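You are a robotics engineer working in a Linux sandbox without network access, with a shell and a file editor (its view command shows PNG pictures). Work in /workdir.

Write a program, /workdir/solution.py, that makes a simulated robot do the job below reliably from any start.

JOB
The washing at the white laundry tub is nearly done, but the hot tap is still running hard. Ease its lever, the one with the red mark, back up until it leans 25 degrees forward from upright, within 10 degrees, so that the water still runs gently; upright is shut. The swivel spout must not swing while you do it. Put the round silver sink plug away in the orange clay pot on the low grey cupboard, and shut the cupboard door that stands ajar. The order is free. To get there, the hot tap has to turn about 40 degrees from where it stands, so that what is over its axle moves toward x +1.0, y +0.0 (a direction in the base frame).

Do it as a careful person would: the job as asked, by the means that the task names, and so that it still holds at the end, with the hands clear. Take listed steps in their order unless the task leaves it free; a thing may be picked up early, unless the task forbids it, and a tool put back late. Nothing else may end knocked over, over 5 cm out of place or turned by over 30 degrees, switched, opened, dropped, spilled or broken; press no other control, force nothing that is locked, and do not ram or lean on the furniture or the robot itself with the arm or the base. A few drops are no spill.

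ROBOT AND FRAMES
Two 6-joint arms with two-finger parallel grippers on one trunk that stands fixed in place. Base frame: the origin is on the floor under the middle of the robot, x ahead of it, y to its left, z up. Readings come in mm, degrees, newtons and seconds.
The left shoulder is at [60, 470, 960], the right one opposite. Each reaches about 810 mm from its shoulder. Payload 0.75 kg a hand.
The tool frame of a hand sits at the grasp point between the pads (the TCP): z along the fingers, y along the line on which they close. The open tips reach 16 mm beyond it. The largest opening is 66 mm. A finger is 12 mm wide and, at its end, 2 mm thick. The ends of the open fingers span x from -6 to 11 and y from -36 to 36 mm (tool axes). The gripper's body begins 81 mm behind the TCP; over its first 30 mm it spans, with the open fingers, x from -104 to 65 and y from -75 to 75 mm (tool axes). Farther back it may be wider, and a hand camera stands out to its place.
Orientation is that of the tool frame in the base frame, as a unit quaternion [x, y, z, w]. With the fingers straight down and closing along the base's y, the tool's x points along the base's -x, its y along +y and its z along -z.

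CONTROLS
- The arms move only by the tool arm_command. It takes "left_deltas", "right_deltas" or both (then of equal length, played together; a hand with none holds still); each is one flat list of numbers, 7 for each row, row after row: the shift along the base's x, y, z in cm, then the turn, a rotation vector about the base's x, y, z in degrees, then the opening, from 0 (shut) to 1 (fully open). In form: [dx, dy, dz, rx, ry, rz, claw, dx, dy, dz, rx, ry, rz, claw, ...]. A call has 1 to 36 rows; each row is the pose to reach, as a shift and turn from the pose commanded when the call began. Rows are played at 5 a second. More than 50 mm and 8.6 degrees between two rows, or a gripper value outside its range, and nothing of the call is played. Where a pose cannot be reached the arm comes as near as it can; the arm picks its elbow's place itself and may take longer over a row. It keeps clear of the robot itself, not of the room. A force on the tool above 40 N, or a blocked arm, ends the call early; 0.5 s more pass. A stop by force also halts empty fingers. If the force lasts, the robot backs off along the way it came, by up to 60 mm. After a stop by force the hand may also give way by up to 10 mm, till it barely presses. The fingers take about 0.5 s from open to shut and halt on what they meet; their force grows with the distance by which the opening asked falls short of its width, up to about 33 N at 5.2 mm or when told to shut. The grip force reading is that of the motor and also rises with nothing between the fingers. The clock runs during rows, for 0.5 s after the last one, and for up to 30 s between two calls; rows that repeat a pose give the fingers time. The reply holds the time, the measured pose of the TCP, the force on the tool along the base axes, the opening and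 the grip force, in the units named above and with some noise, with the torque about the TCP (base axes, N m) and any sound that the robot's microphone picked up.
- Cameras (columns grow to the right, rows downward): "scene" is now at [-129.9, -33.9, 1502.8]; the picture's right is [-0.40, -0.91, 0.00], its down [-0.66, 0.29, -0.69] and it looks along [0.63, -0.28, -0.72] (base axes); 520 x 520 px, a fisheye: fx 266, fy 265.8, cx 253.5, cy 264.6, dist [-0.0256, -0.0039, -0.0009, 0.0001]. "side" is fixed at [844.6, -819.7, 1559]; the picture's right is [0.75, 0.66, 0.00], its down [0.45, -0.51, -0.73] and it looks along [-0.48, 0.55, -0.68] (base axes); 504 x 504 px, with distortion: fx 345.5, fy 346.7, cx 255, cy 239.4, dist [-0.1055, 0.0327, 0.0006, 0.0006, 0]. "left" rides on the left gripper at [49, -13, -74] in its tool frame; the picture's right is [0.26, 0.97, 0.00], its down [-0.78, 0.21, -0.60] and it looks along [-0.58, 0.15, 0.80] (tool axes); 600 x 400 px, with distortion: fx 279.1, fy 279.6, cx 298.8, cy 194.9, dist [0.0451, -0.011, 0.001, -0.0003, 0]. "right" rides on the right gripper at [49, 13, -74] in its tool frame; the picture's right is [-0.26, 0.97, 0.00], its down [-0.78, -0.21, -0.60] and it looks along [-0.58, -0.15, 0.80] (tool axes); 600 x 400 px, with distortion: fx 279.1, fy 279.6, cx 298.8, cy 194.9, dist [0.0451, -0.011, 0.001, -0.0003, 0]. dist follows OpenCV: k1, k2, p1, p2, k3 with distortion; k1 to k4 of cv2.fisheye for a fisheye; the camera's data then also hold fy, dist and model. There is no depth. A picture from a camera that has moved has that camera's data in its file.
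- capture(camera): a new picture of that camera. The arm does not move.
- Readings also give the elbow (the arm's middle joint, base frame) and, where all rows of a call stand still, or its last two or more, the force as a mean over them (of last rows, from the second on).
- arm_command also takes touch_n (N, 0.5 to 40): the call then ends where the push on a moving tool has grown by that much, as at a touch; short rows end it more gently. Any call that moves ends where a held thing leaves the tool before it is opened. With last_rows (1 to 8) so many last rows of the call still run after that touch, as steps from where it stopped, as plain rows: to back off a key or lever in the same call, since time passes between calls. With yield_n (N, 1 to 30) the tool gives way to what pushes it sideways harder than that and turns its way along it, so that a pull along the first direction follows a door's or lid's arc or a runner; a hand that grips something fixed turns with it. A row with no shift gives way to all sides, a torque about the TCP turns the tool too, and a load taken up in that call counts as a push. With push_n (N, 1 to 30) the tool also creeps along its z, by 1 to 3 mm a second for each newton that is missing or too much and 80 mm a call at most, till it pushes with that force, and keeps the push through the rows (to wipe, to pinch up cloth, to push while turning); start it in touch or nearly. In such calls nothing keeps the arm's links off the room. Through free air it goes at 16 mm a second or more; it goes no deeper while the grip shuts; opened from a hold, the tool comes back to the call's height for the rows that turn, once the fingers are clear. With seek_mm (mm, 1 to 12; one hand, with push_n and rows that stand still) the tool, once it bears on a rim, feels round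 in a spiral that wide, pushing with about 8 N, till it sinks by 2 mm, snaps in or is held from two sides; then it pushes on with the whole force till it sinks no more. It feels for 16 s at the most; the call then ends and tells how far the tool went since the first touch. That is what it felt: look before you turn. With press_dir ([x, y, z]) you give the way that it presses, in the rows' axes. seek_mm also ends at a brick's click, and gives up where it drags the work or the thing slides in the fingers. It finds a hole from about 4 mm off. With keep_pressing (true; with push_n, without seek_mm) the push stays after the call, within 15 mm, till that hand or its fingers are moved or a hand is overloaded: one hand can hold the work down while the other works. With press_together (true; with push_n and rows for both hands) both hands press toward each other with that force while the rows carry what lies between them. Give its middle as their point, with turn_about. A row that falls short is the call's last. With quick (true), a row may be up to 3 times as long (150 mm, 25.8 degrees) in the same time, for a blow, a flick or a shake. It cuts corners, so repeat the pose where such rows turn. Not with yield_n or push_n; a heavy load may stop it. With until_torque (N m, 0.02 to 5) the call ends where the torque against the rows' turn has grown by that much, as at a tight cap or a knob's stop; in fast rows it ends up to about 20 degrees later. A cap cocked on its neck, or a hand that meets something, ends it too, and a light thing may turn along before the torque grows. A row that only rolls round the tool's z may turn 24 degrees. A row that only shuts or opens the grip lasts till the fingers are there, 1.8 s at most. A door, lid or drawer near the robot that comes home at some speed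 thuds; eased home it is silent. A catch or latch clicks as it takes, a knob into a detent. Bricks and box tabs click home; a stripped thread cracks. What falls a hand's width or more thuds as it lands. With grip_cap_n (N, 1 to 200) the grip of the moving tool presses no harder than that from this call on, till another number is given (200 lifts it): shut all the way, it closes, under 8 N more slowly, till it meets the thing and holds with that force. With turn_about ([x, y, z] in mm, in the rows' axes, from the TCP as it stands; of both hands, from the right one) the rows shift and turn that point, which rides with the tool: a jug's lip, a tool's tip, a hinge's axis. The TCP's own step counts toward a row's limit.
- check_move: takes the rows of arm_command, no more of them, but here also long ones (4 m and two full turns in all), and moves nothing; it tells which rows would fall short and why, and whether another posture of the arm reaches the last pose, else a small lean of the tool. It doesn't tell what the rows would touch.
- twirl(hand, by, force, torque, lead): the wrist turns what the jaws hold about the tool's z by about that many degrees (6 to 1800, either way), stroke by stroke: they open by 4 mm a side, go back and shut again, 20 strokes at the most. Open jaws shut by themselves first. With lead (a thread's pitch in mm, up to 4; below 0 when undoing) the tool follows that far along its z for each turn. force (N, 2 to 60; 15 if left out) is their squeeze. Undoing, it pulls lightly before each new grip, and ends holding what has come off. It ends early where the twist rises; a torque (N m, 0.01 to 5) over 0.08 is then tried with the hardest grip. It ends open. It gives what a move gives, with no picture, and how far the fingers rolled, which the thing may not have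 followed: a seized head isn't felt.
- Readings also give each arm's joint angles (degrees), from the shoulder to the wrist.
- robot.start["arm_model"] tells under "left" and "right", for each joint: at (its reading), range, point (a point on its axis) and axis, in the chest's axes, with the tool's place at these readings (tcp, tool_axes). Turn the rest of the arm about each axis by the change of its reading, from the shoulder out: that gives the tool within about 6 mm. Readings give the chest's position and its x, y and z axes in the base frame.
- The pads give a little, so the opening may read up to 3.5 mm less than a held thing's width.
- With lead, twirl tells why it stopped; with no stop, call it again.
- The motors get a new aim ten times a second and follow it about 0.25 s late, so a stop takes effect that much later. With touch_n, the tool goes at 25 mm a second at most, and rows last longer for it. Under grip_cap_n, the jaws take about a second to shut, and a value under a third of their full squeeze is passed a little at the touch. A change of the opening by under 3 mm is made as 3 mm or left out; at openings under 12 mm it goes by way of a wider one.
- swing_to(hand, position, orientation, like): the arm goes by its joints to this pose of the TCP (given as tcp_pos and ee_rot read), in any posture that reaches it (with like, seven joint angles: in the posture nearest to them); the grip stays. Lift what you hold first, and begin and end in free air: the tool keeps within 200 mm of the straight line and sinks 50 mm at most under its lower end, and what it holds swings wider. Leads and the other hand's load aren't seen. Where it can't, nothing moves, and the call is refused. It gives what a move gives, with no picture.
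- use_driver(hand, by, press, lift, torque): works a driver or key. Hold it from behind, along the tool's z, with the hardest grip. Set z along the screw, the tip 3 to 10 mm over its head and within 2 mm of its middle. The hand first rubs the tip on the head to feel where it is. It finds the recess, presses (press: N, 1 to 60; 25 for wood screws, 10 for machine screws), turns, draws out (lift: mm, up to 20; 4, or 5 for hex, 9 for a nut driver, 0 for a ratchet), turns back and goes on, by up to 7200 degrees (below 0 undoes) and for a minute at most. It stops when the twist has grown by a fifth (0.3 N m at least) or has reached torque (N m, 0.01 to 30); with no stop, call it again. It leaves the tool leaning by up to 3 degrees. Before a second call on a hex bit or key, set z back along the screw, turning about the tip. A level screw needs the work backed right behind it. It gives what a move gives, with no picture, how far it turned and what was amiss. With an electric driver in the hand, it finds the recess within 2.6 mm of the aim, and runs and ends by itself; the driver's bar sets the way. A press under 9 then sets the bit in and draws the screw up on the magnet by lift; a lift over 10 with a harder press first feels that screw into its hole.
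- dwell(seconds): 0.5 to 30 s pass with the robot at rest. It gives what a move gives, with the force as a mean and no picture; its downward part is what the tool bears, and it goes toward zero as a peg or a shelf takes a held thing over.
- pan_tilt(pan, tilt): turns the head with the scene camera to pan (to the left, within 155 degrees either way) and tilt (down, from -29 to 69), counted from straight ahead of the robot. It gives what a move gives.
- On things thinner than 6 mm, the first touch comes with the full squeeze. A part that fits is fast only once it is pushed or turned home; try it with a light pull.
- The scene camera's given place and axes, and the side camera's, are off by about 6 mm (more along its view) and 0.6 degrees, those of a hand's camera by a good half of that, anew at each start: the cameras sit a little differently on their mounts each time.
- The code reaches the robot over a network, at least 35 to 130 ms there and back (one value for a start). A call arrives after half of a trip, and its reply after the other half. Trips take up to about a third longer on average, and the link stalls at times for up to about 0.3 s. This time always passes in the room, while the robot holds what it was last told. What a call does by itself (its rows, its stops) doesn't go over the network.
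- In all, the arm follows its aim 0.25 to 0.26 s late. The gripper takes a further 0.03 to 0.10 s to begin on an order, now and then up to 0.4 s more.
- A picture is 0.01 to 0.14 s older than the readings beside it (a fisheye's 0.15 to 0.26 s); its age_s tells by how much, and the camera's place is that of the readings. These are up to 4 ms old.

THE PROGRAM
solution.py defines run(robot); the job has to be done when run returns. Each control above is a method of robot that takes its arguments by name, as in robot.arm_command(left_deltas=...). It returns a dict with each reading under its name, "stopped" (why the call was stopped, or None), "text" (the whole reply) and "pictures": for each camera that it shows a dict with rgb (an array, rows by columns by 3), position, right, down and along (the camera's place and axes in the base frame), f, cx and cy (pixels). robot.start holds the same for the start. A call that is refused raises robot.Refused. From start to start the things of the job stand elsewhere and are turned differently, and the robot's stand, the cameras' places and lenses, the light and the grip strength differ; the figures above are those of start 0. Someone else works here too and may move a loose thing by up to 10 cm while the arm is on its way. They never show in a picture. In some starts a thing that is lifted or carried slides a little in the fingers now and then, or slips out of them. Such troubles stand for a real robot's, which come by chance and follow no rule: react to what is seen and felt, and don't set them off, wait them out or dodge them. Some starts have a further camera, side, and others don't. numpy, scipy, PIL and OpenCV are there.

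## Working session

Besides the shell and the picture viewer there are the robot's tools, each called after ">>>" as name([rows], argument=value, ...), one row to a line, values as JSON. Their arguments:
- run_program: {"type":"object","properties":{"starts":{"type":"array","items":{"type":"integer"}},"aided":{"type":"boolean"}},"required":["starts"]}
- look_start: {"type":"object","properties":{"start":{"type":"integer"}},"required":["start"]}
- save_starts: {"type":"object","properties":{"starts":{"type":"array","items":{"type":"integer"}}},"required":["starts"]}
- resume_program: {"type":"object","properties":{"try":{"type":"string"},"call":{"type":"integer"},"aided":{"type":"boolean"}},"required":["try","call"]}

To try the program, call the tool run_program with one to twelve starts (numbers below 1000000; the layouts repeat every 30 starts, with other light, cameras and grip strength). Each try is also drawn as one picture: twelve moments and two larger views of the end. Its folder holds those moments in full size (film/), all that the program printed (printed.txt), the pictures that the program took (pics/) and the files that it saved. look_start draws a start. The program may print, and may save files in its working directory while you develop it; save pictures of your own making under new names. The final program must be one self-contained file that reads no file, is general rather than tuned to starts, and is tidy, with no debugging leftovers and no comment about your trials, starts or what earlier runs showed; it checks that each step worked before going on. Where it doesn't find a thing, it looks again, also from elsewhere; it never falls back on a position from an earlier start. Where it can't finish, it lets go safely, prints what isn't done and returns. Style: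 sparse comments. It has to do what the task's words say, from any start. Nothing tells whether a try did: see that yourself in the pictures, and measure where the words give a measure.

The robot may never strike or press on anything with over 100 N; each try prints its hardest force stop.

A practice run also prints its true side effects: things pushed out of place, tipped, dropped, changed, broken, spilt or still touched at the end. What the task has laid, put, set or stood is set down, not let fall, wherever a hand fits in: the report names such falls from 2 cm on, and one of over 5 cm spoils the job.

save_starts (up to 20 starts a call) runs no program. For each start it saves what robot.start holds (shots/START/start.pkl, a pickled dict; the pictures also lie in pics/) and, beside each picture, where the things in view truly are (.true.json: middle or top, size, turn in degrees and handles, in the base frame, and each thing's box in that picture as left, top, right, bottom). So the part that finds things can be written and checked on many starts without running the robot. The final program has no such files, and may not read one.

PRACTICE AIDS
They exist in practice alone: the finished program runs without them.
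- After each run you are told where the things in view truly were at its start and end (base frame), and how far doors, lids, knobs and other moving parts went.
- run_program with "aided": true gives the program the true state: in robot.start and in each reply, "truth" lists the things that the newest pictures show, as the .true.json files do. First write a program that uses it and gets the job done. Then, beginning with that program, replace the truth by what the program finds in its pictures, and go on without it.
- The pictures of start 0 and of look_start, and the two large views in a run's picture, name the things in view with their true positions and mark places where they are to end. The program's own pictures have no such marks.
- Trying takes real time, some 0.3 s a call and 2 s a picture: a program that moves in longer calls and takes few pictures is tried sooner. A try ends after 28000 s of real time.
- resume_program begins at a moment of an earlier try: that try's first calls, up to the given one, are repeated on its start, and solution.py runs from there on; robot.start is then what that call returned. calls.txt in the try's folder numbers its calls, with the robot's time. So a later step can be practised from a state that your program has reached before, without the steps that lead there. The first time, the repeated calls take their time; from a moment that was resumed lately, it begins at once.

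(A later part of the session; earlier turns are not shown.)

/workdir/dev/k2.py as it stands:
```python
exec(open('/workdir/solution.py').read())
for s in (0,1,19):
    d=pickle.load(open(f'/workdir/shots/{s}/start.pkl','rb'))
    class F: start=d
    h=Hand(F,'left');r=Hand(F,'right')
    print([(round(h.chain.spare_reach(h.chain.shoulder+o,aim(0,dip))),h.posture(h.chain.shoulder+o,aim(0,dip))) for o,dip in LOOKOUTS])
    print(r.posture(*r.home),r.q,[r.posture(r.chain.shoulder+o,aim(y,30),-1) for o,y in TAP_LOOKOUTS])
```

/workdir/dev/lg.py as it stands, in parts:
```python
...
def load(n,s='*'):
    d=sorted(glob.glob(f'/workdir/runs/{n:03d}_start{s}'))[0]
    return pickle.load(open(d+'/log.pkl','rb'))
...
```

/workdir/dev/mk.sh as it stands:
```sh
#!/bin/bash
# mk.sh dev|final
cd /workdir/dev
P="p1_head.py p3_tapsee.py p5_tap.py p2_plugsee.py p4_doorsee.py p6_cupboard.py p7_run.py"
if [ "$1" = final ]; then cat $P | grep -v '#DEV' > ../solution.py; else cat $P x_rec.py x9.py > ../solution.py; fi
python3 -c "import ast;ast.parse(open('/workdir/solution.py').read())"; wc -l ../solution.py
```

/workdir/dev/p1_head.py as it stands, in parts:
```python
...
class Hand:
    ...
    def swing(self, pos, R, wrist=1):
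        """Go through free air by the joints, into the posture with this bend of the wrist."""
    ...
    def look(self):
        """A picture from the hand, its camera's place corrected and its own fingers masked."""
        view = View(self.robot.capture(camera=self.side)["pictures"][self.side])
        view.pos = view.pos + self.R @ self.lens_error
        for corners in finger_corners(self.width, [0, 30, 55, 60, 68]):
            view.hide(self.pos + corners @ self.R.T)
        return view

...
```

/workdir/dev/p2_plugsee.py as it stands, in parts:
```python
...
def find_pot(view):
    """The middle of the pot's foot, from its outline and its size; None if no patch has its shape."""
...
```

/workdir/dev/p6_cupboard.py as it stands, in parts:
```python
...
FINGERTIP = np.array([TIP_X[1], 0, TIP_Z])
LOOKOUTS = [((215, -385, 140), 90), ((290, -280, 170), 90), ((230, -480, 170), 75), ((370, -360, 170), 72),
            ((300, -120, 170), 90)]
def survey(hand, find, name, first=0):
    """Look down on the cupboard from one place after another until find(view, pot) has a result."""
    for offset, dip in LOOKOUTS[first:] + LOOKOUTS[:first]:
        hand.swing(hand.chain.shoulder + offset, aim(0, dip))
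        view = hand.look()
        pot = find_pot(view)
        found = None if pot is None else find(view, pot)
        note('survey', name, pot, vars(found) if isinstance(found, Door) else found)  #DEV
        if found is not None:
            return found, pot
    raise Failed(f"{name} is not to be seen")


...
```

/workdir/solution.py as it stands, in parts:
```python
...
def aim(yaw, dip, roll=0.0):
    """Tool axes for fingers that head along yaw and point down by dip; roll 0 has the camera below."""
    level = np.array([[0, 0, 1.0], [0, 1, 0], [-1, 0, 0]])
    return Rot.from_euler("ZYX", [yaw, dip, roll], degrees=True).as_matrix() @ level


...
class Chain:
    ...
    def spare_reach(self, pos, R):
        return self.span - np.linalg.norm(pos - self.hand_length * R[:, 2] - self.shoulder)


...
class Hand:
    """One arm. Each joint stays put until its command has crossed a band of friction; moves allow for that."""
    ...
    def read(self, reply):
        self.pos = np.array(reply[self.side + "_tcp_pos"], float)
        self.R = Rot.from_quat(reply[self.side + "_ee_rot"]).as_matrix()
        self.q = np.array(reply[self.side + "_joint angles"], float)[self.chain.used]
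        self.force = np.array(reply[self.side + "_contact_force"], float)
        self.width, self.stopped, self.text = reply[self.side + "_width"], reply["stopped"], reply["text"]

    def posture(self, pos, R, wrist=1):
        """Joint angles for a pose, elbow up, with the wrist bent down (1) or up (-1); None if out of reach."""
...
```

```bash
cd /workdir/dev; cat > k3.py <<'E'
exec(open('/workdir/solution.py').read())
for s in (0,19):
    d=pickle.load(open(f'/workdir/shots/{s}/start.pkl','rb'))
    class F: start=d
    h=Hand(F,'left')
    print(h.chain.shoulder)
    for o,dip in [((215,-385,140),90),((290,-280,170),90),((190,-440,150),80),((340,-340,150),75),((330,-340,170),75),((300,-120,170),90),((200,-440,140),78)]:
        p=h.chain.shoulder+o
        print(o,dip,round(h.chain.spare_reach(p,aim(0,dip))),h.posture(p,aim(0,dip)))
E
python3 k3.py
```

```text
[ 60.3 469.9 960. ]
(215, -385, 140) 90 49 [ 60.8  18.2  57.7   0.  104.2  60.8]
(290, -280, 170) 90 59 [ 44.   11.1  62.1   0.  106.8  43.9]
(190, -440, 150) 80 24 [ 70.5  25.9  44.   -9.8 106.5  67.4]
(340, -340, 150) 75 43 [ 49.7  19.6  54.9 -11.4  95.6  47.5]
(330, -340, 170) 75 36 [ 50.7  19.6  50.9 -11.7  99.7  47.7]
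(300, -120, 170) 90 115 [ 21.8  -5.5  82.9   0.  102.6  21.7]
(200, -440, 140) 78 30 [ 70.2  25.1  47.7 -11.5 102.9  67.1]
[ 60.  469.9 960. ]
(215, -385, 140) 90 49 [ 60.8  18.2  57.7   0.  104.2  60.8]
(290, -280, 170) 90 59 [ 44.   11.1  62.1   0.  106.8  43.9]
(190, -440, 150) 80 25 [ 70.6  26.   44.   -9.8 106.5  67.4]
(340, -340, 150) 75 43 [ 49.7  19.6  54.9 -11.4  95.6  47.5]
(330, -340, 170) 75 36 [ 50.7  19.6  50.9 -11.7  99.7  47.7]
(300, -120, 170) 90 115 [ 21.8  -5.5  82.9   0.  102.6  21.7]
(200, -440, 140) 78 30 [ 70.2  25.1  47.7 -11.5 102.9  67.1]
```

```bash
cd /workdir/dev; python3 - <<'E'
s=open('p6_cupboard.py').read()
s=s.replace("((230, -480, 170), 75), ((370, -360, 170), 72),","((200, -440, 140), 78), ((330, -340, 170), 75),")
s=s.replace("""        hand.swing(hand.chain.shoulder + offset, aim(0, dip))
        view = hand.look()
        pot = find_pot(view)""","""        hand.swing(hand.chain.shoulder + offset, aim(0, dip))
        view = hand.look()
        pot = find_pot(view)""")
open('p6_cupboard.py','w').write(s)
E
grep -n LOOKOUTS p6_cupboard.py; ./mk.sh dev; python3 k2.py
```

```text
5:LOOKOUTS = [((215, -385, 140), 90), ((290, -280, 170), 90), ((200, -440, 140), 78), ((330, -340, 170), 75),
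11:    for offset, dip in LOOKOUTS[first:] + LOOKOUTS[:first]:
253:    offset, dip = LOOKOUTS[0]
1003 ../solution.py
[(49, array([ 60.8,  18.2,  57.7,   0. , 104.2,  60.8])), (59, array([ 44. ,  11.1,  62.1,   0. , 106.8,  43.9])), (30, array([ 70.2,  25.1,  47.7, -11.5, 102.9,  67.1])), (36, array([ 50.7,  19.6,  50.9, -11.7,  99.7,  47.7])), (115, array([ 21.8,  -5.5,  82.9,   0. , 102.6,  21.7]))]
[-47.4   1.3  80.5  -0.1  98.9 -47.5] [-47.4   1.3  80.4  -0.1  99.  -47.4] [array([ 58.8,   0.6, 115. , 112.7, -64.2, -74.1]), array([ 63.9,  14.4,  88.3, 119.7, -85.2, -78.1]), array([ 35.8, -25.2, 132. , 115.6, -48.1, -94.1]), array([ 53.3, -13.4, 130.3, 104.5, -33.7, -85.8])]
[(49, array([ 60.8,  18.2,  57.7,   0. , 104.1,  60.8])), (59, array([ 44. ,  11.1,  62.2,   0. , 106.8,  44. ])), (30, array([ 70.2,  25.1,  47.7, -11.5, 102.9,  67.1])), (36, array([ 50.7,  19.6,  50.9, -11.7,  99.7,  47.7])), (115, array([ 21.8,  -5.5,  82.9,   0. , 102.6,  21.8]))]
[-53.    2.9  80.8  -0.   98.4 -53.1] [-53.    3.   80.8   0.   98.4 -53.1] [array([ 58.7,   0.6, 115. , 112.7, -64.2, -74.2]), array([ 63.8,  14.3,  88.3, 119.8, -85.3, -78.1]), array([ 35.8, -25.2, 132. , 115.6, -48.1, -94.1]), array([ 53.3, -13.4, 130.3, 104.6, -33.7, -85.9])]
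[(49, array([ 60.8,  18.2,  57.7,   0. , 104.2,  60.8])), (59, array([ 44. ,  11.1,  62.1,   0. , 106.8,  43.9])), (30, array([ 70.2,  25.1,  47.7, -11.5, 102.9,  67.1])), (36, array([ 50.7,  19.6,  50.9, -11.7,  99.7,  47.7])), (115, array([ 21.8,  -5.5,  82.9,   0. , 102.6,  21.7]))]
[-42.4   2.8  80.7  -0.   98.6 -42.4] [-42.4   2.9  80.5   0.   98.7 -42.5] [array([ 58.7,   0.6, 115. , 112.7, -64.2, -74.1]), array([ 63.8,  14.3,  88.3, 119.7, -85.2, -78.1]), array([ 35.8, -25.2, 132. , 115.6, -48. , -94.1]), array([ 53.3, -13.4, 130.3, 104.6, -33.7, -85.8])]
```

>>> run_program(starts=[0,2,4,6,9,12], aided=true)

```text
start 0: the program ran to its end; ended at 113 s after 75 calls; force stops 0; side effects: none; picture: runs/014_start0/film.png
truly, at the start (base frame, mm): hot tap middle [815.0, -417.0, 919.0], turned to 65.0 degrees (shut 0.0, open 85.0); plug middle [646.0, 213.0, 813.0], turned -54.0 degrees; clay pot middle [614.0, 60.0, 858.0], turned 180.0 degrees; right low cupboard door middle [391.0, 46.0, 441.0], turned to 25.0 degrees (shut 0.0, open 108.0); tap spout middle [756.0, -480.0, 1130.0], turned to 0.0 degrees (shut 0.0, open 60.0)
truly, at the end (base frame, mm): hot tap middle [826.0, -417.0, 929.0], turned to 22.3 degrees (shut 0.0, open 85.0); plug middle [613.0, 62.0, 821.0], turned -66.0 degrees; clay pot middle [612.0, 62.0, 858.0], turned 176.0 degrees; right low cupboard door middle [476.0, 61.0, 441.0], turned to 0.0 degrees (shut 0.0, open 108.0); tap spout middle [756.0, -480.0, 1130.0], turned to 0.0 degrees (shut 0.0, open 60.0); sponge middle [614.0, -50.0, 816.0]
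truly, parts that move: hot tap turns from 0 (shut) to 85 (open) degrees: 65 at the start, 22.3 to 65 on the way, 22.3 at the end; right low cupboard door turns from 0 (shut) to 108 (open) degrees: 25 at the start, 0 to 25 on the way, 0 at the end; tap spout turns from 0 (shut) to 60 (open) degrees: 0 at the start, 0 to 0 on the way, 0 at the end; cold tap turns from 0 (shut) to 85 (open) degrees: 0 at the start, 0 to 0 on the way, 0 at the end

start 2: the program ran to its end; ended at 112 s after 73 calls; force stops 0; side effects: none; picture: runs/014_start2/film.png
truly, at the start (base frame, mm): hot tap middle [815.0, -417.0, 919.0], turned to 65.0 degrees (shut 0.0, open 85.0); plug middle [618.0, 199.0, 813.0], turned -12.0 degrees; clay pot middle [591.0, 60.0, 858.0], turned 180.0 degrees; right low cupboard door middle [391.0, 46.0, 441.0], turned to 25.0 degrees (shut 0.0, open 108.0); tap spout middle [756.0, -480.0, 1130.0], turned to 0.0 degrees (shut 0.0, open 60.0)
truly, at the end (base frame, mm): hot tap middle [826.0, -417.0, 929.0], turned to 23.9 degrees (shut 0.0, open 85.0); plug middle [591.0, 61.0, 821.0], turned -27.0 degrees; clay pot middle [591.0, 60.0, 858.0], turned 180.0 degrees; right low cupboard door middle [476.0, 61.0, 441.0], turned to 0.0 degrees (shut 0.0, open 108.0); tap spout middle [756.0, -480.0, 1130.0], turned to 0.0 degrees (shut 0.0, open 60.0); sponge middle [591.0, -50.0, 816.0]
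truly, parts that move: hot tap turns from 0 (shut) to 85 (open) degrees: 65 at the start, 23.9 to 65 on the way, 23.9 at the end; right low cupboard door turns from 0 (shut) to 108 (open) degrees: 25 at the start, 0 to 25 on the way, 0 at the end; tap spout turns from 0 (shut) to 60 (open) degrees: 0 at the start, 0 to 0 on the way, 0 at the end; cold tap turns from 0 (shut) to 85 (open) degrees: 0 at the start, 0 to 0 on the way, 0 at the end

start 4: the program ran to its end; ended at 116 s after 76 calls; force stops 0; side effects: none; picture: runs/014_start4/film.png
truly, at the start (base frame, mm): hot tap middle [815.0, -417.0, 919.0], turned to 65.0 degrees (shut 0.0, open 85.0); plug middle [547.0, 200.0, 813.0], turned -25.0 degrees; clay pot middle [570.0, 27.0, 858.0], turned 180.0 degrees; right low cupboard door middle [391.0, 46.0, 441.0], turned to 25.0 degrees (shut 0.0, open 108.0); tap spout middle [756.0, -480.0, 1130.0], turned to 0.0 degrees (shut 0.0, open 60.0); sponge middle [570.0, -83.0, 816.0]
truly, at the end (base frame, mm): hot tap middle [827.0, -417.0, 930.0], turned to 19.9 degrees (shut 0.0, open 85.0); plug middle [567.0, 25.0, 821.0], turned -37.0 degrees; clay pot middle [567.0, 26.0, 858.0], turned -178.0 degrees; right low cupboard door middle [476.0, 61.0, 441.0], turned to 0.0 degrees (shut 0.0, open 108.0); tap spout middle [756.0, -480.0, 1130.0], turned to -0.0 degrees (shut 0.0, open 60.0); sponge middle [570.0, -83.0, 816.0]
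truly, parts that move: hot tap turns from 0 (shut) to 85 (open) degrees: 65 at the start, 19.9 to 65 on the way, 19.9 at the end; right low cupboard door turns from 0 (shut) to 108 (open) degrees: 25 at the start, 0 to 25 on the way, 0 at the end; tap spout turns from 0 (shut) to 60 (open) degrees: 0 at the start, 0 to 0 on the way, -0 at the end; cold tap turns from 0 (shut) to 85 (open) degrees: 0 at the start, 0 to 0 on the way, 0 at the end

start 6: the program ran to its end; ended at 114 s after 72 calls; force stops 0; side effects: none; picture: runs/014_start6/film.png
truly, at the start (base frame, mm): hot tap middle [815.0, -416.0, 919.0], turned to 65.0 degrees (shut 0.0, open 85.0); plug middle [542.0, 191.0, 813.0], turned -35.0 degrees; clay pot middle [614.0, 60.0, 858.0], turned -180.0 degrees; right low cupboard door middle [391.0, 46.0, 441.0], turned to 25.0 degrees (shut 0.0, open 108.0); tap spout middle [756.0, -480.0, 1130.0], turned to 0.0 degrees (shut 0.0, open 60.0)
truly, at the end (base frame, mm): hot tap middle [826.0, -416.0, 929.0], turned to 22.4 degrees (shut 0.0, open 85.0); plug middle [612.0, 59.0, 821.0], turned -35.0 degrees; clay pot middle [612.0, 59.0, 858.0], turned -178.0 degrees; right low cupboard door middle [476.0, 61.0, 441.0], turned to 0.0 degrees (shut 0.0, open 108.0); tap spout middle [756.0, -480.0, 1130.0], turned to 0.0 degrees (shut 0.0, open 60.0); sponge middle [614.0, -50.0, 816.0]
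truly, parts that move: hot tap turns from 0 (shut) to 85 (open) degrees: 65 at the start, 22.4 to 65 on the way, 22.4 at the end; right low cupboard door turns from 0 (shut) to 108 (open) degrees: 25 at the start, 0 to 25 on the way, 0 at the end; tap spout turns from 0 (shut) to 60 (open) degrees: 0 at the start, 0 to 0 on the way, 0 at the end; cold tap turns from 0 (shut) to 85 (open) degrees: 0 at the start, 0 to 0 on the way, 0 at the end

start 9: the program ran to its end; ended at 112 s after 73 calls; force stops 0; side effects: none; picture: runs/014_start9/film.png
truly, at the start (base frame, mm): hot tap middle [815.0, -417.0, 919.0], turned to 65.0 degrees (shut 0.0, open 85.0); plug middle [538.0, 201.0, 813.0], turned -111.0 degrees; clay pot middle [638.0, 60.0, 858.0], turned 180.0 degrees; right low cupboard door middle [391.0, 46.0, 441.0], turned to 25.0 degrees (shut 0.0, open 108.0); tap spout middle [756.0, -480.0, 1130.0], turned to 0.0 degrees (shut 0.0, open 60.0)
truly, at the end (base frame, mm): hot tap middle [825.0, -417.0, 929.0], turned to 26.6 degrees (shut 0.0, open 85.0); plug middle [637.0, 59.0, 821.0], turned -122.0 degrees; clay pot middle [638.0, 60.0, 858.0], turned 180.0 degrees; right low cupboard door middle [476.0, 61.0, 441.0], turned to 0.0 degrees (shut 0.0, open 108.0); tap spout middle [756.0, -480.0, 1130.0], turned to 0.0 degrees (shut 0.0, open 60.0)
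truly, parts that move: hot tap turns from 0 (shut) to 85 (open) degrees: 65 at the start, 26.6 to 65.1 on the way, 26.6 at the end; right low cupboard door turns from 0 (shut) to 108 (open) degrees: 25 at the start, 0 to 25 on the way, 0 at the end; tap spout turns from 0 (shut) to 60 (open) degrees: 0 at the start, 0 to 0 on the way, 0 at the end; cold tap turns from 0 (shut) to 85 (open) degrees: 0 at the start, 0 to 0 on the way, 0 at the end

start 12: the program ran to its end; ended at 113 s after 79 calls; force stops 0; side effects: none; picture: runs/014_start12/film.png
truly, at the start (base frame, mm): hot tap middle [815.0, -466.0, 919.0], turned to 65.0 degrees (shut 0.0, open 85.0); plug middle [629.0, 133.0, 813.0], turned 28.0 degrees; clay pot middle [586.0, 10.0, 858.0], turned -180.0 degrees; right low cupboard door middle [391.0, -4.0, 441.0], turned to 25.0 degrees (shut 0.0, open 108.0); tap spout middle [756.0, -530.0, 1130.0], turned to 0.0 degrees (shut 0.0, open 60.0); sponge middle [586.0, -100.0, 816.0]
truly, at the end (base frame, mm): hot tap middle [824.0, -466.0, 928.0], turned to 27.7 degrees (shut 0.0, open 85.0); plug middle [586.0, 10.0, 821.0], turned 22.0 degrees; clay pot middle [586.0, 10.0, 858.0], turned -180.0 degrees; right low cupboard door middle [476.0, 11.0, 441.0], turned to 0.0 degrees (shut 0.0, open 108.0); tap spout middle [756.0, -530.0, 1130.0], turned to 0.0 degrees (shut 0.0, open 60.0); sponge middle [586.0, -100.0, 816.0]
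truly, parts that move: hot tap turns from 0 (shut) to 85 (open) degrees: 65 at the start, 27.7 to 65 on the way, 27.7 at the end; right low cupboard door turns from 0 (shut) to 108 (open) degrees: 25 at the start, 0 to 25 on the way, 0 at the end; tap spout turns from 0 (shut) to 60 (open) degrees: 0 at the start, 0 to 0 on the way, 0 at the end; cold tap turns from 0 (shut) to 85 (open) degrees: 0 at the start, 0 to 0 on the way, 0 at the end
```

View /workdir/runs/014_start4/film.png

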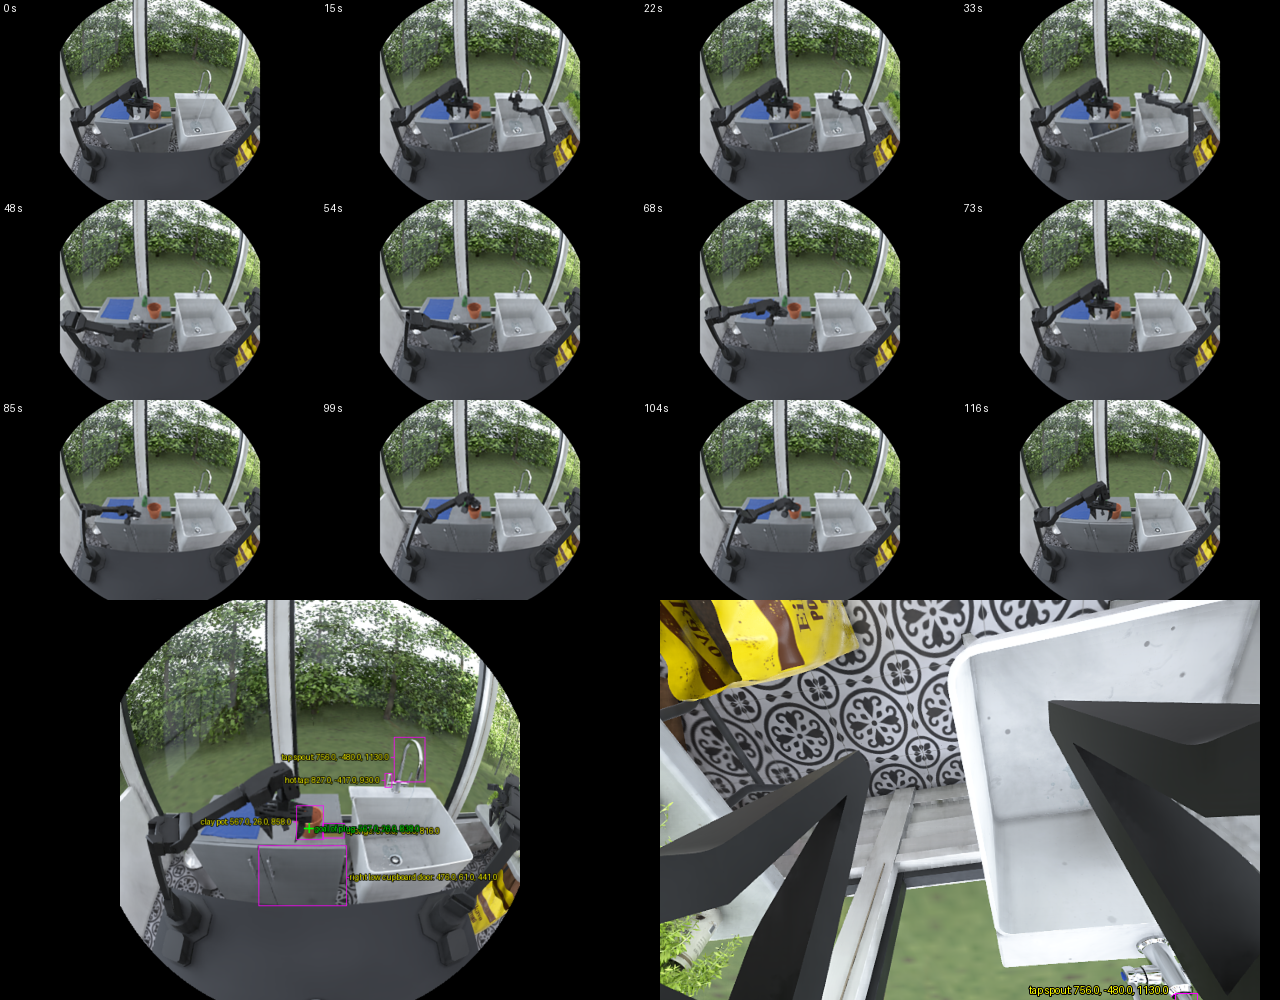

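```bash
cd /workdir/runs; for d in 014_*; do echo $d; cat $d/printed.txt | tail -3; done; cut -c1-260 014_start4/notes.txt
```

```text
014_start0
014_start12
014_start2
014_start4
014_start6
014_start9
4 see_tap [(0.46, '[ 829.7 -444.7 869.6]', '[ 4.5 0. -5.7]', '[56.5 0.3]')] | tap=65.0 door=25.0 plug=[547. 200. 813.]  pot=[570.  27. 858.]
6 see_tap [(0.52, '[ 831.7 -431.2 896.3]', '[ 5. 0.4 -4.7]', '[67.5 0.5]')] | tap=65.0 door=25.0 plug=[547. 200. 813.]  pot=[570.  27. 858.]
8 see_tap [(0.84, '[ 834.8 -436.5 903.6]', '[ 5.6 -1.3 -3.5]', '[66. 0.6]')] | tap=65.0 door=25.0 plug=[547. 200. 813.]  pot=[570.  27. 858.]
10 see_tap [(0.77, '[ 837.2 -431.1 906. ]', '[ 5.6 -2.3 -2.5]', '[53.5 0.5]')] | tap=65.0 door=25.0 plug=[547. 200. 813.]  pot=[570.  27. 858.]
12 grip 13.4 [ 773. -427.6 926.9] [ 9.9 61.6 64.4 28.9 -56.5 -17.7] [-14.9 -2.4 6.5] | tap=65.0 door=25.0 plug=[547. 200. 813.]  pot=[570.  27. 858.]
14 turn 62.7 [ 2.9 3.1 -2.5] 13.4 [-20.6 -0.9 -5.9] [ 10.1 61. 63.7 30.9 -54.2 -19.3]  | tap=59.5 door=25.0 plug=[547. 200. 813.]  pot=[570.  27. 858.]
15 turn 52.5 [ 3.8 4.4 -3.8] 13.1 [-9.1 0.9 -8.4] [ 9.8 60.3 62.2 31.8 -50.9 -20.7]  | tap=48.8 door=25.0 plug=[547. 200. 813.]  pot=[570.  27. 858.]
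16 turn 40.8 [ 3.9 6.4 -5.5] 13.1 [-14.3 -0.9 -7.7] [ 9.6 58.5 61. 34.9 -44.4 -24.4]  | tap=37.1 door=25.0 plug=[547. 200. 813.]  pot=[570.  27. 858.]
17 turn 29.6 [ 3.2 8.9 -6.8] 12.8 [-12.3 1.2 -7.9] [ 9.5 56.4 58.7 43.1 -34.9 -33.4]  | tap=25.6 door=25.0 plug=[547. 200. 813.]  pot=[570.  27. 858.]
18 turn 24.0 [ 2.6 10.7 -7.2] 13.1 [-7.8 1.8 -8.3] [ 9.4 55.5 56.5 52.2 -28.8 -42.4]  | tap=20.0 door=25.0 plug=[547. 200. 813.]  pot=[570.  27. 858.]
22 see_tap [(0.56, '[ 832.8 -426. 893.7]', '[ 5.6 0.7 -4.5]', '[22.5 0.6]')] | tap=19.9 door=25.0 plug=[547. 200. 813.]  pot=[570.  27. 858.]
28 front (([[478.5, -24.6, 807.2], [464.4, 245. , 807.2]]), ([1. , 0.1, 0. ])) 17.469845 | tap=19.9 door=25.0 plug=[547. 200. 813.]  pot=[570.  27. 858.]
28 strip (([[395.4, 0.3, 807.2], [293.6, 184. , 807.2]]), ([0.9, 0.5, 0. ])) 13.649967 | tap=19.9 door=25.0 plug=[547. 200. 813.]  pot=[570.  27. 858.]
28 survey the door that stands ajar [576.3 20.5 807.2] {'hinge': ([ 487.5, -165.9, 807.2]), 'yaw': 6.8610953681348015, 'sense': 1, 'angle': 22.138904631865202} | tap=19.9 door=25.0 plug=[547. 200. 813.]  pot=[570.  27. 858.]
31 near strip (([[ 446.1, -139.3, 807.2], [ 319.3, 99.1, 807.2]]), ([0.9, 0.5, 0. ])) [-23.4 -18.7] | tap=19.9 door=25.0 plug=[547. 200. 813.]  pot=[570.  27. 858.]
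35 push 17.7 [338.3 93.6 783. ] [ 55.9 32.2 100.5 -9.3 36.8 -145.1] [ 6.3 -11.8 -6.4] None False | tap=19.9 door=23.0 plug=[547. 200. 813.]  pot=[570.  27. 858.]
36 push 13.3 [358.4 100.8 782.2] [ 54.5 31.8 102.6 -15.9 31.7 -138.4] [ 7.7 -12.5 -5.5] None False | tap=19.9 door=18.6 plug=[547. 200. 813.]  pot=[570.  27. 858.]
37 push 8.9 [377.9 109.3 781.1] [ 52.8 31.8 104.2 -22.4 27.1 -131.5] [ 2.4 -6.1 4. ] None False | tap=19.9 door=14.3 plug=[547. 200. 813.]  pot=[570.  27. 858.]
38 push 4.4 [398.8 114.2 779.4] [ 51.7 32.7 104.7 -34. 24. -120. ] [-0.5 0.5 5.2] None False | tap=19.9 door=9.6 plug=[547. 200. 813.]  pot=[570.  27. 858.]
39 push 0.0 [420.6 116.9 779. ] [ 50.3 33.9 104.3 -45.4 21.6 -108.6] [-8.3 9.6 6.6] None True | tap=19.9 door=0.0 plug=[547. 200. 813.]  pot=[570.  27. 858.]
44 front (([[498.4, -30.7, 805.9], [464.2, 247.2, 805.9]]), ([1. , 0.1, 0. ])) 18.199345 | tap=19.9 door=0.0 plug=[547. 200. 813.]  pot=[570.  27. 858.]
44 strip (([[478.1, -24.9, 805.9], [450.2, 173.1, 805.9]]), ([1. , 0.1, 0. ])) 12.873756 | tap=19.9 door=0.0 plug=[547. 200. 813.]  pot=[570.  27. 858.]
44 survey the door [576.9 19.3 805.9] {'hinge': ([ 469.1, -176. , 807.2]), 'yaw': 6.8610953681348015, 'sense': 1, 'angle': -0.4129269060304047} | tap=19.9 door=0.0 plug=[547. 200. 813.]  pot=[570.  27. 858.]
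47 survey the plug [575.9 19.5 807.2] [529.2 185.4 807.2] | tap=19.9 door=0.0 plug=[547. 200. 813.]  pot=[570.  27. 858.]
47 grip choice (33.4, 12, 52) | tap=19.9 door=0.0 plug=[547. 200. 813.]  pot=[570.  27. 858.]
49 approach 110 [549.3 182.4 805.7] [581.2 6. 805.7] 82 [523.3 185.5 971.2] [ 35. 17.5 90.7 -15.2 38.6 -155. ] [ 14.6 -11.1 -0.9] | tap=19.9 door=0.0 plug=[547. 200. 813.]  pot=[570.  27. 858.]
51 approach 50 [547.6 182.7 805.1] [578.8 6. 805.1] 81 [544.5 184.3 943.9] [ 33.7 21.5 91.4 -17.4 30.9 -153.6] [ 2.1 -1.7 4.9] | tap=19.9 door=0.0 plug=[547. 200. 813.]  pot=[570.  27. 858.]
53 approach 18 [544.6 186.4 805.2] [576.6 7.8 805.2] 83 [541.9 184.1 882.2] [ 33.9 26.6 96.1 -24.8 21.8 -145.7] [ 3.3 -1.9 6.4] | tap=19.9 door=0.0 plug=[547. 200. 813.]  pot=[570.  27. 858.]
55 approach 0 [543.1 188.2 805.2] None 86 [539.8 188.5 850.3] [ 33.5 29.5 98.4 -30.3 17.3 -139.5] [ 2.4 -3.4 4.4] | tap=19.9 door=0.0 plug=[547. 200. 813.]  pot=[570.  27. 858.]
57 approach 0 [542.3 189.2 805.3] None 87 [538.6 190.4 831.8] [ 33.4 31.3 99.4 -35.8 14.9 -133.8] [ 2.2 -1.8 4.8] | tap=19.9 door=0.0 plug=[547. 200. 813.]  pot=[570.  27. 858.]
59 gripped 18.9 | tap=19.9 door=0.0 plug=[547. 198. 814.]  pot=[570.  27. 858.]
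60 carry [542.3 189.2 938.3] [-0.9 1.4 -1.8] 18.9 [ 33.4 18.3 92. -15.8 33.9 -155.9] [-0.4 0.3 -9.5] None | tap=19.9 door=0.0 plug=[546. 197. 945.]/1  pot=[570.  27. 858.]
61 carry [576.6 7.8 938.3] [-0.4 -0.9 -1.5] 18.9 [ 44.9 46.3 46.1 -13.6 47.4 -159.4] [-20.2 21.7 -4.4] None | tap=19.9 door=0.0 plug=[582.  14. 944.]/4  pot=[570.  27. 858.]
62 pot [566.2 13.1 805.3] (2, 110, 0.98) | tap=19.9 door=0.0 plug=[582.  14. 945.]/4  pot=[570.  27. 858.]
64 carry [566.2 13.1 938.3] [ 0.9 -0. 0.4] 18.9 [ 45. 44.4 48.4 -12.9 48.9 -160.3] [ 23.6 -23.8 1.2] None | tap=19.9 door=0.0 plug=[572.  20. 946.]/2  pot=[570.  27. 858.]
65 pot [566.8 14.1 805.3] (4, 185, 0.98) | tap=19.9 door=0.0 plug=[572.  20. 946.]/2  pot=[570.  27. 858.]
66 carry [566.8 14.1 908.3] [-0.7 1.2 0.2] 18.9 [ 44.9 44.6 53.7 -14.1 43.5 -158.1] [ 6.7 -7.6 4.8] None | tap=19.9 door=0.0 plug=[571.  23. 916.]/2  pot=[570.  27. 858.]
67 pot [565.9 15.1 805.3] (3, 154, 0.99) | tap=19.9 door=0.0 plug=[571.  23. 916.]/2  pot=[570.  27. 858.]
69 carry [565.9 15.1 885.3] [-1.3 0. -1.9] 18.9 [ 44.8 45.7 56.4 -14.1 40. -157.7] [-18.3 17.8 -0.8] None | tap=19.9 door=0.0 plug=[570.  22. 892.]/1  pot=[570.  27. 858.]
70 pot [567. 15.8 805.3] (3, 86, 0.99) | tap=19.9 door=0.0 plug=[570.  22. 892.]/1  pot=[570.  27. 858.]
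75 check [565.4 11. 805.3] 0.7522299650540567 True | tap=19.9 door=0.0 plug=[567.  25. 821.]  pot=[567.  26. 858.]
```

>>> run_program(starts=[7,8,10,11,13,14,15,16,17,18,19], aided=true)

```text
start 7: the program ran to its end; ended at 108 s after 73 calls; force stops 0; side effects: none; picture: runs/015_start7/film.png
truly, at the start (base frame, mm): hot tap middle [815.0, -417.0, 919.0], turned to 65.0 degrees (shut 0.0, open 85.0); plug middle [630.0, 192.0, 813.0], turned -126.0 degrees; clay pot middle [595.0, 60.0, 858.0], turned 180.0 degrees; right low cupboard door middle [391.0, 46.0, 441.0], turned to 25.0 degrees (shut 0.0, open 108.0); tap spout middle [756.0, -480.0, 1130.0], turned to 0.0 degrees (shut 0.0, open 60.0)
truly, at the end (base frame, mm): hot tap middle [826.0, -417.0, 929.0], turned to 23.8 degrees (shut 0.0, open 85.0); plug middle [595.0, 62.0, 821.0], turned -139.0 degrees; clay pot middle [595.0, 62.0, 858.0], turned 179.0 degrees; right low cupboard door middle [476.0, 61.0, 441.0], turned to 0.0 degrees (shut 0.0, open 108.0); tap spout middle [756.0, -480.0, 1130.0], turned to 0.0 degrees (shut 0.0, open 60.0); sponge middle [595.0, -50.0, 816.0]
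truly, parts that move: hot tap turns from 0 (shut) to 85 (open) degrees: 65 at the start, 23.8 to 65 on the way, 23.8 at the end; right low cupboard door turns from 0 (shut) to 108 (open) degrees: 25 at the start, 0 to 25 on the way, 0 at the end; tap spout turns from 0 (shut) to 60 (open) degrees: 0 at the start, 0 to 0 on the way, 0 at the end; cold tap turns from 0 (shut) to 85 (open) degrees: 0 at the start, 0 to 0 on the way, 0 at the end

start 8: the program ran to its end; ended at 111 s after 71 calls; force stops 0; side effects: none; picture: runs/015_start8/film.png
truly, at the start (base frame, mm): hot tap middle [815.0, -417.0, 919.0], turned to 65.0 degrees (shut 0.0, open 85.0); plug middle [547.0, 193.0, 813.0], turned -79.0 degrees; clay pot middle [602.0, 60.0, 858.0], turned 180.0 degrees; right low cupboard door middle [391.0, 46.0, 441.0], turned to 25.0 degrees (shut 0.0, open 108.0); tap spout middle [756.0, -480.0, 1130.0], turned to 0.0 degrees (shut 0.0, open 60.0)
truly, at the end (base frame, mm): hot tap middle [825.0, -417.0, 929.0], turned to 25.2 degrees (shut 0.0, open 85.0); plug middle [603.0, 60.0, 821.0], turned -90.0 degrees; clay pot middle [602.0, 60.0, 858.0], turned -180.0 degrees; right low cupboard door middle [476.0, 61.0, 441.0], turned to -0.0 degrees (shut 0.0, open 108.0); tap spout middle [756.0, -480.0, 1130.0], turned to 0.0 degrees (shut 0.0, open 60.0); sponge middle [602.0, -50.0, 816.0]
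truly, parts that move: hot tap turns from 0 (shut) to 85 (open) degrees: 65 at the start, 25.2 to 65.1 on the way, 25.2 at the end; right low cupboard door turns from 0 (shut) to 108 (open) degrees: 25 at the start, -0 to 25 on the way, -0 at the end; tap spout turns from 0 (shut) to 60 (open) degrees: 0 at the start, 0 to 0 on the way, 0 at the end; cold tap turns from 0 (shut) to 85 (open) degrees: 0 at the start, 0 to 0 on the way, 0 at the end

start 10: the program ran to its end; ended at 104 s after 74 calls; force stops 0; side effects: none; picture: runs/015_start10/film.png
truly, at the start (base frame, mm): hot tap middle [815.0, -417.0, 919.0], turned to 65.0 degrees (shut 0.0, open 85.0); plug middle [624.0, 188.0, 813.0], turned 37.0 degrees; clay pot middle [592.0, 60.0, 858.0], turned 180.0 degrees; right low cupboard door middle [391.0, 46.0, 441.0], turned to 25.0 degrees (shut 0.0, open 108.0); tap spout middle [756.0, -480.0, 1130.0], turned to 0.0 degrees (shut 0.0, open 60.0); sponge middle [592.0, -50.0, 816.0]
truly, at the end (base frame, mm): hot tap middle [825.0, -417.0, 929.0], turned to 24.3 degrees (shut 0.0, open 85.0); plug middle [593.0, 62.0, 821.0], turned 25.0 degrees; clay pot middle [592.0, 62.0, 858.0], turned 180.0 degrees; right low cupboard door middle [476.0, 61.0, 441.0], turned to 0.0 degrees (shut 0.0, open 108.0); tap spout middle [756.0, -480.0, 1130.0], turned to 0.0 degrees (shut 0.0, open 60.0); sponge middle [592.0, -50.0, 816.0]
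truly, parts that move: hot tap turns from 0 (shut) to 85 (open) degrees: 65 at the start, 24.3 to 65 on the way, 24.3 at the end; right low cupboard door turns from 0 (shut) to 108 (open) degrees: 25 at the start, 0 to 25 on the way, 0 at the end; tap spout turns from 0 (shut) to 60 (open) degrees: 0 at the start, 0 to 0 on the way, 0 at the end; cold tap turns from 0 (shut) to 85 (open) degrees: 0 at the start, 0 to 0 on the way, 0 at the end; left low cupboard door turns from 0 (shut) to 108 (open) degrees: 0 at the start, 0 to 0 on the way, 0 at the end

start 11: the program ran to its end; ended at 110 s after 72 calls; force stops 0; side effects: none; picture: runs/015_start11/film.png
truly, at the start (base frame, mm): hot tap middle [815.0, -366.0, 919.0], turned to 65.0 degrees (shut 0.0, open 85.0); plug middle [520.0, 193.0, 813.0], turned 167.0 degrees; clay pot middle [570.0, 74.0, 858.0], turned -180.0 degrees; right low cupboard door middle [391.0, 96.0, 441.0], turned to 25.0 degrees (shut 0.0, open 108.0); tap spout middle [756.0, -430.0, 1130.0], turned to 0.0 degrees (shut 0.0, open 60.0); sponge middle [570.0, -36.0, 816.0]
truly, at the end (base frame, mm): hot tap middle [825.0, -366.0, 929.0], turned to 25.4 degrees (shut 0.0, open 85.0); plug middle [568.0, 74.0, 821.0], turned 161.0 degrees; clay pot middle [568.0, 74.0, 858.0], turned -178.0 degrees; right low cupboard door middle [476.0, 111.0, 441.0], turned to 0.0 degrees (shut 0.0, open 108.0); tap spout middle [756.0, -430.0, 1130.0], turned to 0.0 degrees (shut 0.0, open 60.0); sponge middle [570.0, -36.0, 816.0]
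truly, parts that move: hot tap turns from 0 (shut) to 85 (open) degrees: 65 at the start, 25.4 to 65.1 on the way, 25.4 at the end; right low cupboard door turns from 0 (shut) to 108 (open) degrees: 25 at the start, 0 to 25 on the way, 0 at the end; tap spout turns from 0 (shut) to 60 (open) degrees: 0 at the start, 0 to 0 on the way, 0 at the end; cold tap turns from 0 (shut) to 85 (open) degrees: 0 at the start, 0 to 0 on the way, 0 at the end

start 13: the program ran to its end; ended at 109 s after 70 calls; force stops 0; side effects: none; picture: runs/015_start13/film.png
truly, at the start (base frame, mm): hot tap middle [815.0, -416.0, 919.0], turned to 65.0 degrees (shut 0.0, open 85.0); plug middle [525.0, 200.0, 813.0], turned 47.0 degrees; clay pot middle [531.0, 60.0, 858.0], turned -180.0 degrees; right low cupboard door middle [391.0, 46.0, 441.0], turned to 25.0 degrees (shut 0.0, open 108.0); tap spout middle [756.0, -480.0, 1130.0], turned to 0.0 degrees (shut 0.0, open 60.0); sponge middle [531.0, -50.0, 816.0]
truly, at the end (base frame, mm): hot tap middle [826.0, -416.0, 929.0], turned to 22.7 degrees (shut 0.0, open 85.0); plug middle [531.0, 62.0, 821.0], turned 33.0 degrees; clay pot middle [531.0, 62.0, 858.0], turned 179.0 degrees; right low cupboard door middle [476.0, 61.0, 441.0], turned to 0.0 degrees (shut 0.0, open 108.0); tap spout middle [756.0, -480.0, 1130.0], turned to 0.0 degrees (shut 0.0, open 60.0); sponge middle [531.0, -50.0, 816.0]
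truly, parts that move: hot tap turns from 0 (shut) to 85 (open) degrees: 65 at the start, 22.7 to 65 on the way, 22.7 at the end; right low cupboard door turns from 0 (shut) to 108 (open) degrees: 25 at the start, 0 to 25 on the way, 0 at the end; tap spout turns from 0 (shut) to 60 (open) degrees: 0 at the start, 0 to 0 on the way, 0 at the end; cold tap turns from 0 (shut) to 85 (open) degrees: 0 at the start, 0 to 0 on the way, 0 at the end

start 14: the program ran to its end; ended at 104 s after 72 calls; force stops 0; side effects: none; picture: runs/015_start14/film.png
truly, at the start (base frame, mm): hot tap middle [815.0, -417.0, 919.0], turned to 65.0 degrees (shut 0.0, open 85.0); plug middle [602.0, 172.0, 813.0], turned -88.0 degrees; clay pot middle [618.0, 60.0, 858.0], turned 180.0 degrees; right low cupboard door middle [391.0, 46.0, 441.0], turned to 25.0 degrees (shut 0.0, open 108.0); tap spout middle [756.0, -480.0, 1130.0], turned to 0.0 degrees (shut 0.0, open 60.0)
truly, at the end (base frame, mm): hot tap middle [825.0, -417.0, 929.0], turned to 25.0 degrees (shut 0.0, open 85.0); plug middle [616.0, 61.0, 821.0], turned -91.0 degrees; clay pot middle [617.0, 61.0, 858.0], turned -178.0 degrees; right low cupboard door middle [476.0, 61.0, 441.0], turned to -0.0 degrees (shut 0.0, open 108.0); tap spout middle [756.0, -480.0, 1130.0], turned to 0.0 degrees (shut 0.0, open 60.0); sponge middle [618.0, -50.0, 816.0]
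truly, parts that move: hot tap turns from 0 (shut) to 85 (open) degrees: 65 at the start, 25 to 65 on the way, 25 at the end; right low cupboard door turns from 0 (shut) to 108 (open) degrees: 25 at the start, -0 to 25 on the way, -0 at the end; tap spout turns from 0 (shut) to 60 (open) degrees: 0 at the start, 0 to 0 on the way, 0 at the end; cold tap turns from 0 (shut) to 85 (open) degrees: 0 at the start, 0 to 0 on the way, 0 at the end; left low cupboard door turns from 0 (shut) to 108 (open) degrees: 0 at the start, 0 to 0 on the way, 0 at the end

start 15: the program ran to its end; ended at 122 s after 85 calls; force stops 0; side effects: none; picture: runs/015_start15/film.png
truly, at the start (base frame, mm): hot tap middle [815.0, -416.0, 919.0], turned to 65.0 degrees (shut 0.0, open 85.0); plug middle [571.0, 183.0, 813.0], turned -114.0 degrees; clay pot middle [549.0, 60.0, 858.0], turned -180.0 degrees; right low cupboard door middle [391.0, 46.0, 441.0], turned to 25.0 degrees (shut 0.0, open 108.0); tap spout middle [756.0, -480.0, 1130.0], turned to 0.0 degrees (shut 0.0, open 60.0); sponge middle [549.0, -50.0, 816.0]
truly, at the end (base frame, mm): hot tap middle [826.0, -416.0, 929.0], turned to 21.9 degrees (shut 0.0, open 85.0); plug middle [548.0, 63.0, 821.0], turned -122.0 degrees; clay pot middle [548.0, 62.0, 858.0], turned 178.0 degrees; right low cupboard door middle [476.0, 61.0, 441.0], turned to 0.0 degrees (shut 0.0, open 108.0); tap spout middle [756.0, -480.0, 1130.0], turned to 0.0 degrees (shut 0.0, open 60.0); sponge middle [549.0, -50.0, 816.0]
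truly, parts that move: hot tap turns from 0 (shut) to 85 (open) degrees: 65 at the start, 21.9 to 65 on the way, 21.9 at the end; right low cupboard door turns from 0 (shut) to 108 (open) degrees: 25 at the start, 0 to 25 on the way, 0 at the end; tap spout turns from 0 (shut) to 60 (open) degrees: 0 at the start, 0 to 0 on the way, 0 at the end; cold tap turns from 0 (shut) to 85 (open) degrees: 0 at the start, 0 to 0 on the way, 0 at the end

start 16: the program ran to its end; ended at 110 s after 78 calls; force stops 0; side effects: none; picture: runs/015_start16/film.png
truly, at the start (base frame, mm): hot tap middle [815.0, -416.0, 919.0], turned to 65.0 degrees (shut 0.0, open 85.0); plug middle [618.0, 193.0, 813.0], turned 58.0 degrees; clay pot middle [602.0, 60.0, 858.0], turned -180.0 degrees; right low cupboard door middle [391.0, 46.0, 441.0], turned to 25.0 degrees (shut 0.0, open 108.0); tap spout middle [756.0, -480.0, 1130.0], turned to 0.0 degrees (shut 0.0, open 60.0)
truly, at the end (base frame, mm): hot tap middle [824.0, -416.0, 928.0], turned to 28.3 degrees (shut 0.0, open 85.0); plug middle [601.0, 60.0, 821.0], turned 54.0 degrees; clay pot middle [602.0, 60.0, 858.0], turned 180.0 degrees; right low cupboard door middle [476.0, 61.0, 441.0], turned to -0.0 degrees (shut 0.0, open 108.0); tap spout middle [756.0, -480.0, 1130.0], turned to 0.0 degrees (shut 0.0, open 60.0); sponge middle [602.0, -50.0, 816.0]
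truly, parts that move: hot tap turns from 0 (shut) to 85 (open) degrees: 65 at the start, 28.3 to 65.3 on the way, 28.3 at the end; right low cupboard door turns from 0 (shut) to 108 (open) degrees: 25 at the start, -0 to 25 on the way, -0 at the end; tap spout turns from 0 (shut) to 60 (open) degrees: 0 at the start, 0 to 0 on the way, 0 at the end; cold tap turns from 0 (shut) to 85 (open) degrees: 0 at the start, 0 to 0 on the way, 0 at the end

start 17: the program ran to its end; ended at 141 s after 101 calls; force stops 0; side effects: none; picture: runs/015_start17/film.png
truly, at the start (base frame, mm): hot tap middle [815.0, -416.0, 919.0], turned to 65.0 degrees (shut 0.0, open 85.0); plug middle [561.0, 206.0, 813.0], turned -141.0 degrees; clay pot middle [533.0, 60.0, 858.0], turned -180.0 degrees; right low cupboard door middle [391.0, 46.0, 441.0], turned to 25.0 degrees (shut 0.0, open 108.0); tap spout middle [756.0, -480.0, 1130.0], turned to 0.0 degrees (shut 0.0, open 60.0); sponge middle [533.0, -50.0, 816.0]
truly, at the end (base frame, mm): hot tap middle [825.0, -416.0, 928.0], turned to 27.5 degrees (shut 0.0, open 85.0); plug middle [533.0, 63.0, 821.0], turned -157.0 degrees; clay pot middle [533.0, 63.0, 858.0], turned 177.0 degrees; right low cupboard door middle [476.0, 61.0, 441.0], turned to 0.0 degrees (shut 0.0, open 108.0); tap spout middle [756.0, -480.0, 1130.0], turned to 0.0 degrees (shut 0.0, open 60.0); sponge middle [533.0, -50.0, 816.0]
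truly, parts that move: hot tap turns from 0 (shut) to 85 (open) degrees: 65 at the start, 27.5 to 65 on the way, 27.5 at the end; right low cupboard door turns from 0 (shut) to 108 (open) degrees: 25 at the start, 0 to 25 on the way, 0 at the end; tap spout turns from 0 (shut) to 60 (open) degrees: 0 at the start, 0 to 0 on the way, 0 at the end; cold tap turns from 0 (shut) to 85 (open) degrees: 0 at the start, 0 to 0 on the way, 0 at the end

start 18: the program ran to its end; ended at 124 s after 79 calls; force stops 0; side effects: none; picture: runs/015_start18/film.png
truly, at the start (base frame, mm): hot tap middle [815.0, -416.0, 919.0], turned to 65.0 degrees (shut 0.0, open 85.0); plug middle [527.0, 188.0, 813.0], turned 71.0 degrees; clay pot middle [618.0, 60.0, 858.0], turned -180.0 degrees; right low cupboard door middle [391.0, 46.0, 441.0], turned to 25.0 degrees (shut 0.0, open 108.0); tap spout middle [756.0, -480.0, 1130.0], turned to 0.0 degrees (shut 0.0, open 60.0)
truly, at the end (base frame, mm): hot tap middle [826.0, -416.0, 929.0], turned to 23.5 degrees (shut 0.0, open 85.0); plug middle [617.0, 61.0, 821.0], turned 100.0 degrees; clay pot middle [618.0, 61.0, 858.0], turned 180.0 degrees; right low cupboard door middle [476.0, 61.0, 441.0], turned to -0.0 degrees (shut 0.0, open 108.0); tap spout middle [756.0, -480.0, 1130.0], turned to 0.0 degrees (shut 0.0, open 60.0)
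truly, parts that move: hot tap turns from 0 (shut) to 85 (open) degrees: 65 at the start, 23.5 to 65 on the way, 23.5 at the end; right low cupboard door turns from 0 (shut) to 108 (open) degrees: 25 at the start, -0 to 25 on the way, -0 at the end; tap spout turns from 0 (shut) to 60 (open) degrees: 0 at the start, 0 to 0 on the way, 0 at the end; cold tap turns from 0 (shut) to 85 (open) degrees: 0 at the start, 0 to 0 on the way, 0 at the end

start 19: the program ran to its end; ended at 116 s after 77 calls; force stops 0; side effects: none; picture: runs/015_start19/film.png
truly, at the start (base frame, mm): hot tap middle [815.0, -366.0, 919.0], turned to 65.0 degrees (shut 0.0, open 85.0); plug middle [571.0, 270.0, 813.0], turned 97.0 degrees; clay pot middle [547.0, 110.0, 858.0], turned -180.0 degrees; right low cupboard door middle [391.0, 96.0, 441.0], turned to 25.0 degrees (shut 0.0, open 108.0); tap spout middle [756.0, -430.0, 1130.0], turned to 0.0 degrees (shut 0.0, open 60.0)
truly, at the end (base frame, mm): hot tap middle [826.0, -366.0, 929.0], turned to 22.9 degrees (shut 0.0, open 85.0); plug middle [547.0, 110.0, 821.0], turned 82.0 degrees; clay pot middle [547.0, 110.0, 858.0], turned 180.0 degrees; right low cupboard door middle [476.0, 111.0, 441.0], turned to 0.0 degrees (shut 0.0, open 108.0); tap spout middle [756.0, -430.0, 1130.0], turned to 0.0 degrees (shut 0.0, open 60.0); sponge middle [547.0, 0.0, 816.0]
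truly, parts that move: hot tap turns from 0 (shut) to 85 (open) degrees: 65 at the start, 22.9 to 65 on the way, 22.9 at the end; right low cupboard door turns from 0 (shut) to 108 (open) degrees: 25 at the start, 0 to 25 on the way, 0 at the end; tap spout turns from 0 (shut) to 60 (open) degrees: 0 at the start, 0 to 0 on the way, 0 at the end; cold tap turns from 0 (shut) to 85 (open) degrees: 0 at the start, 0 to 0 on the way, 0 at the end
```

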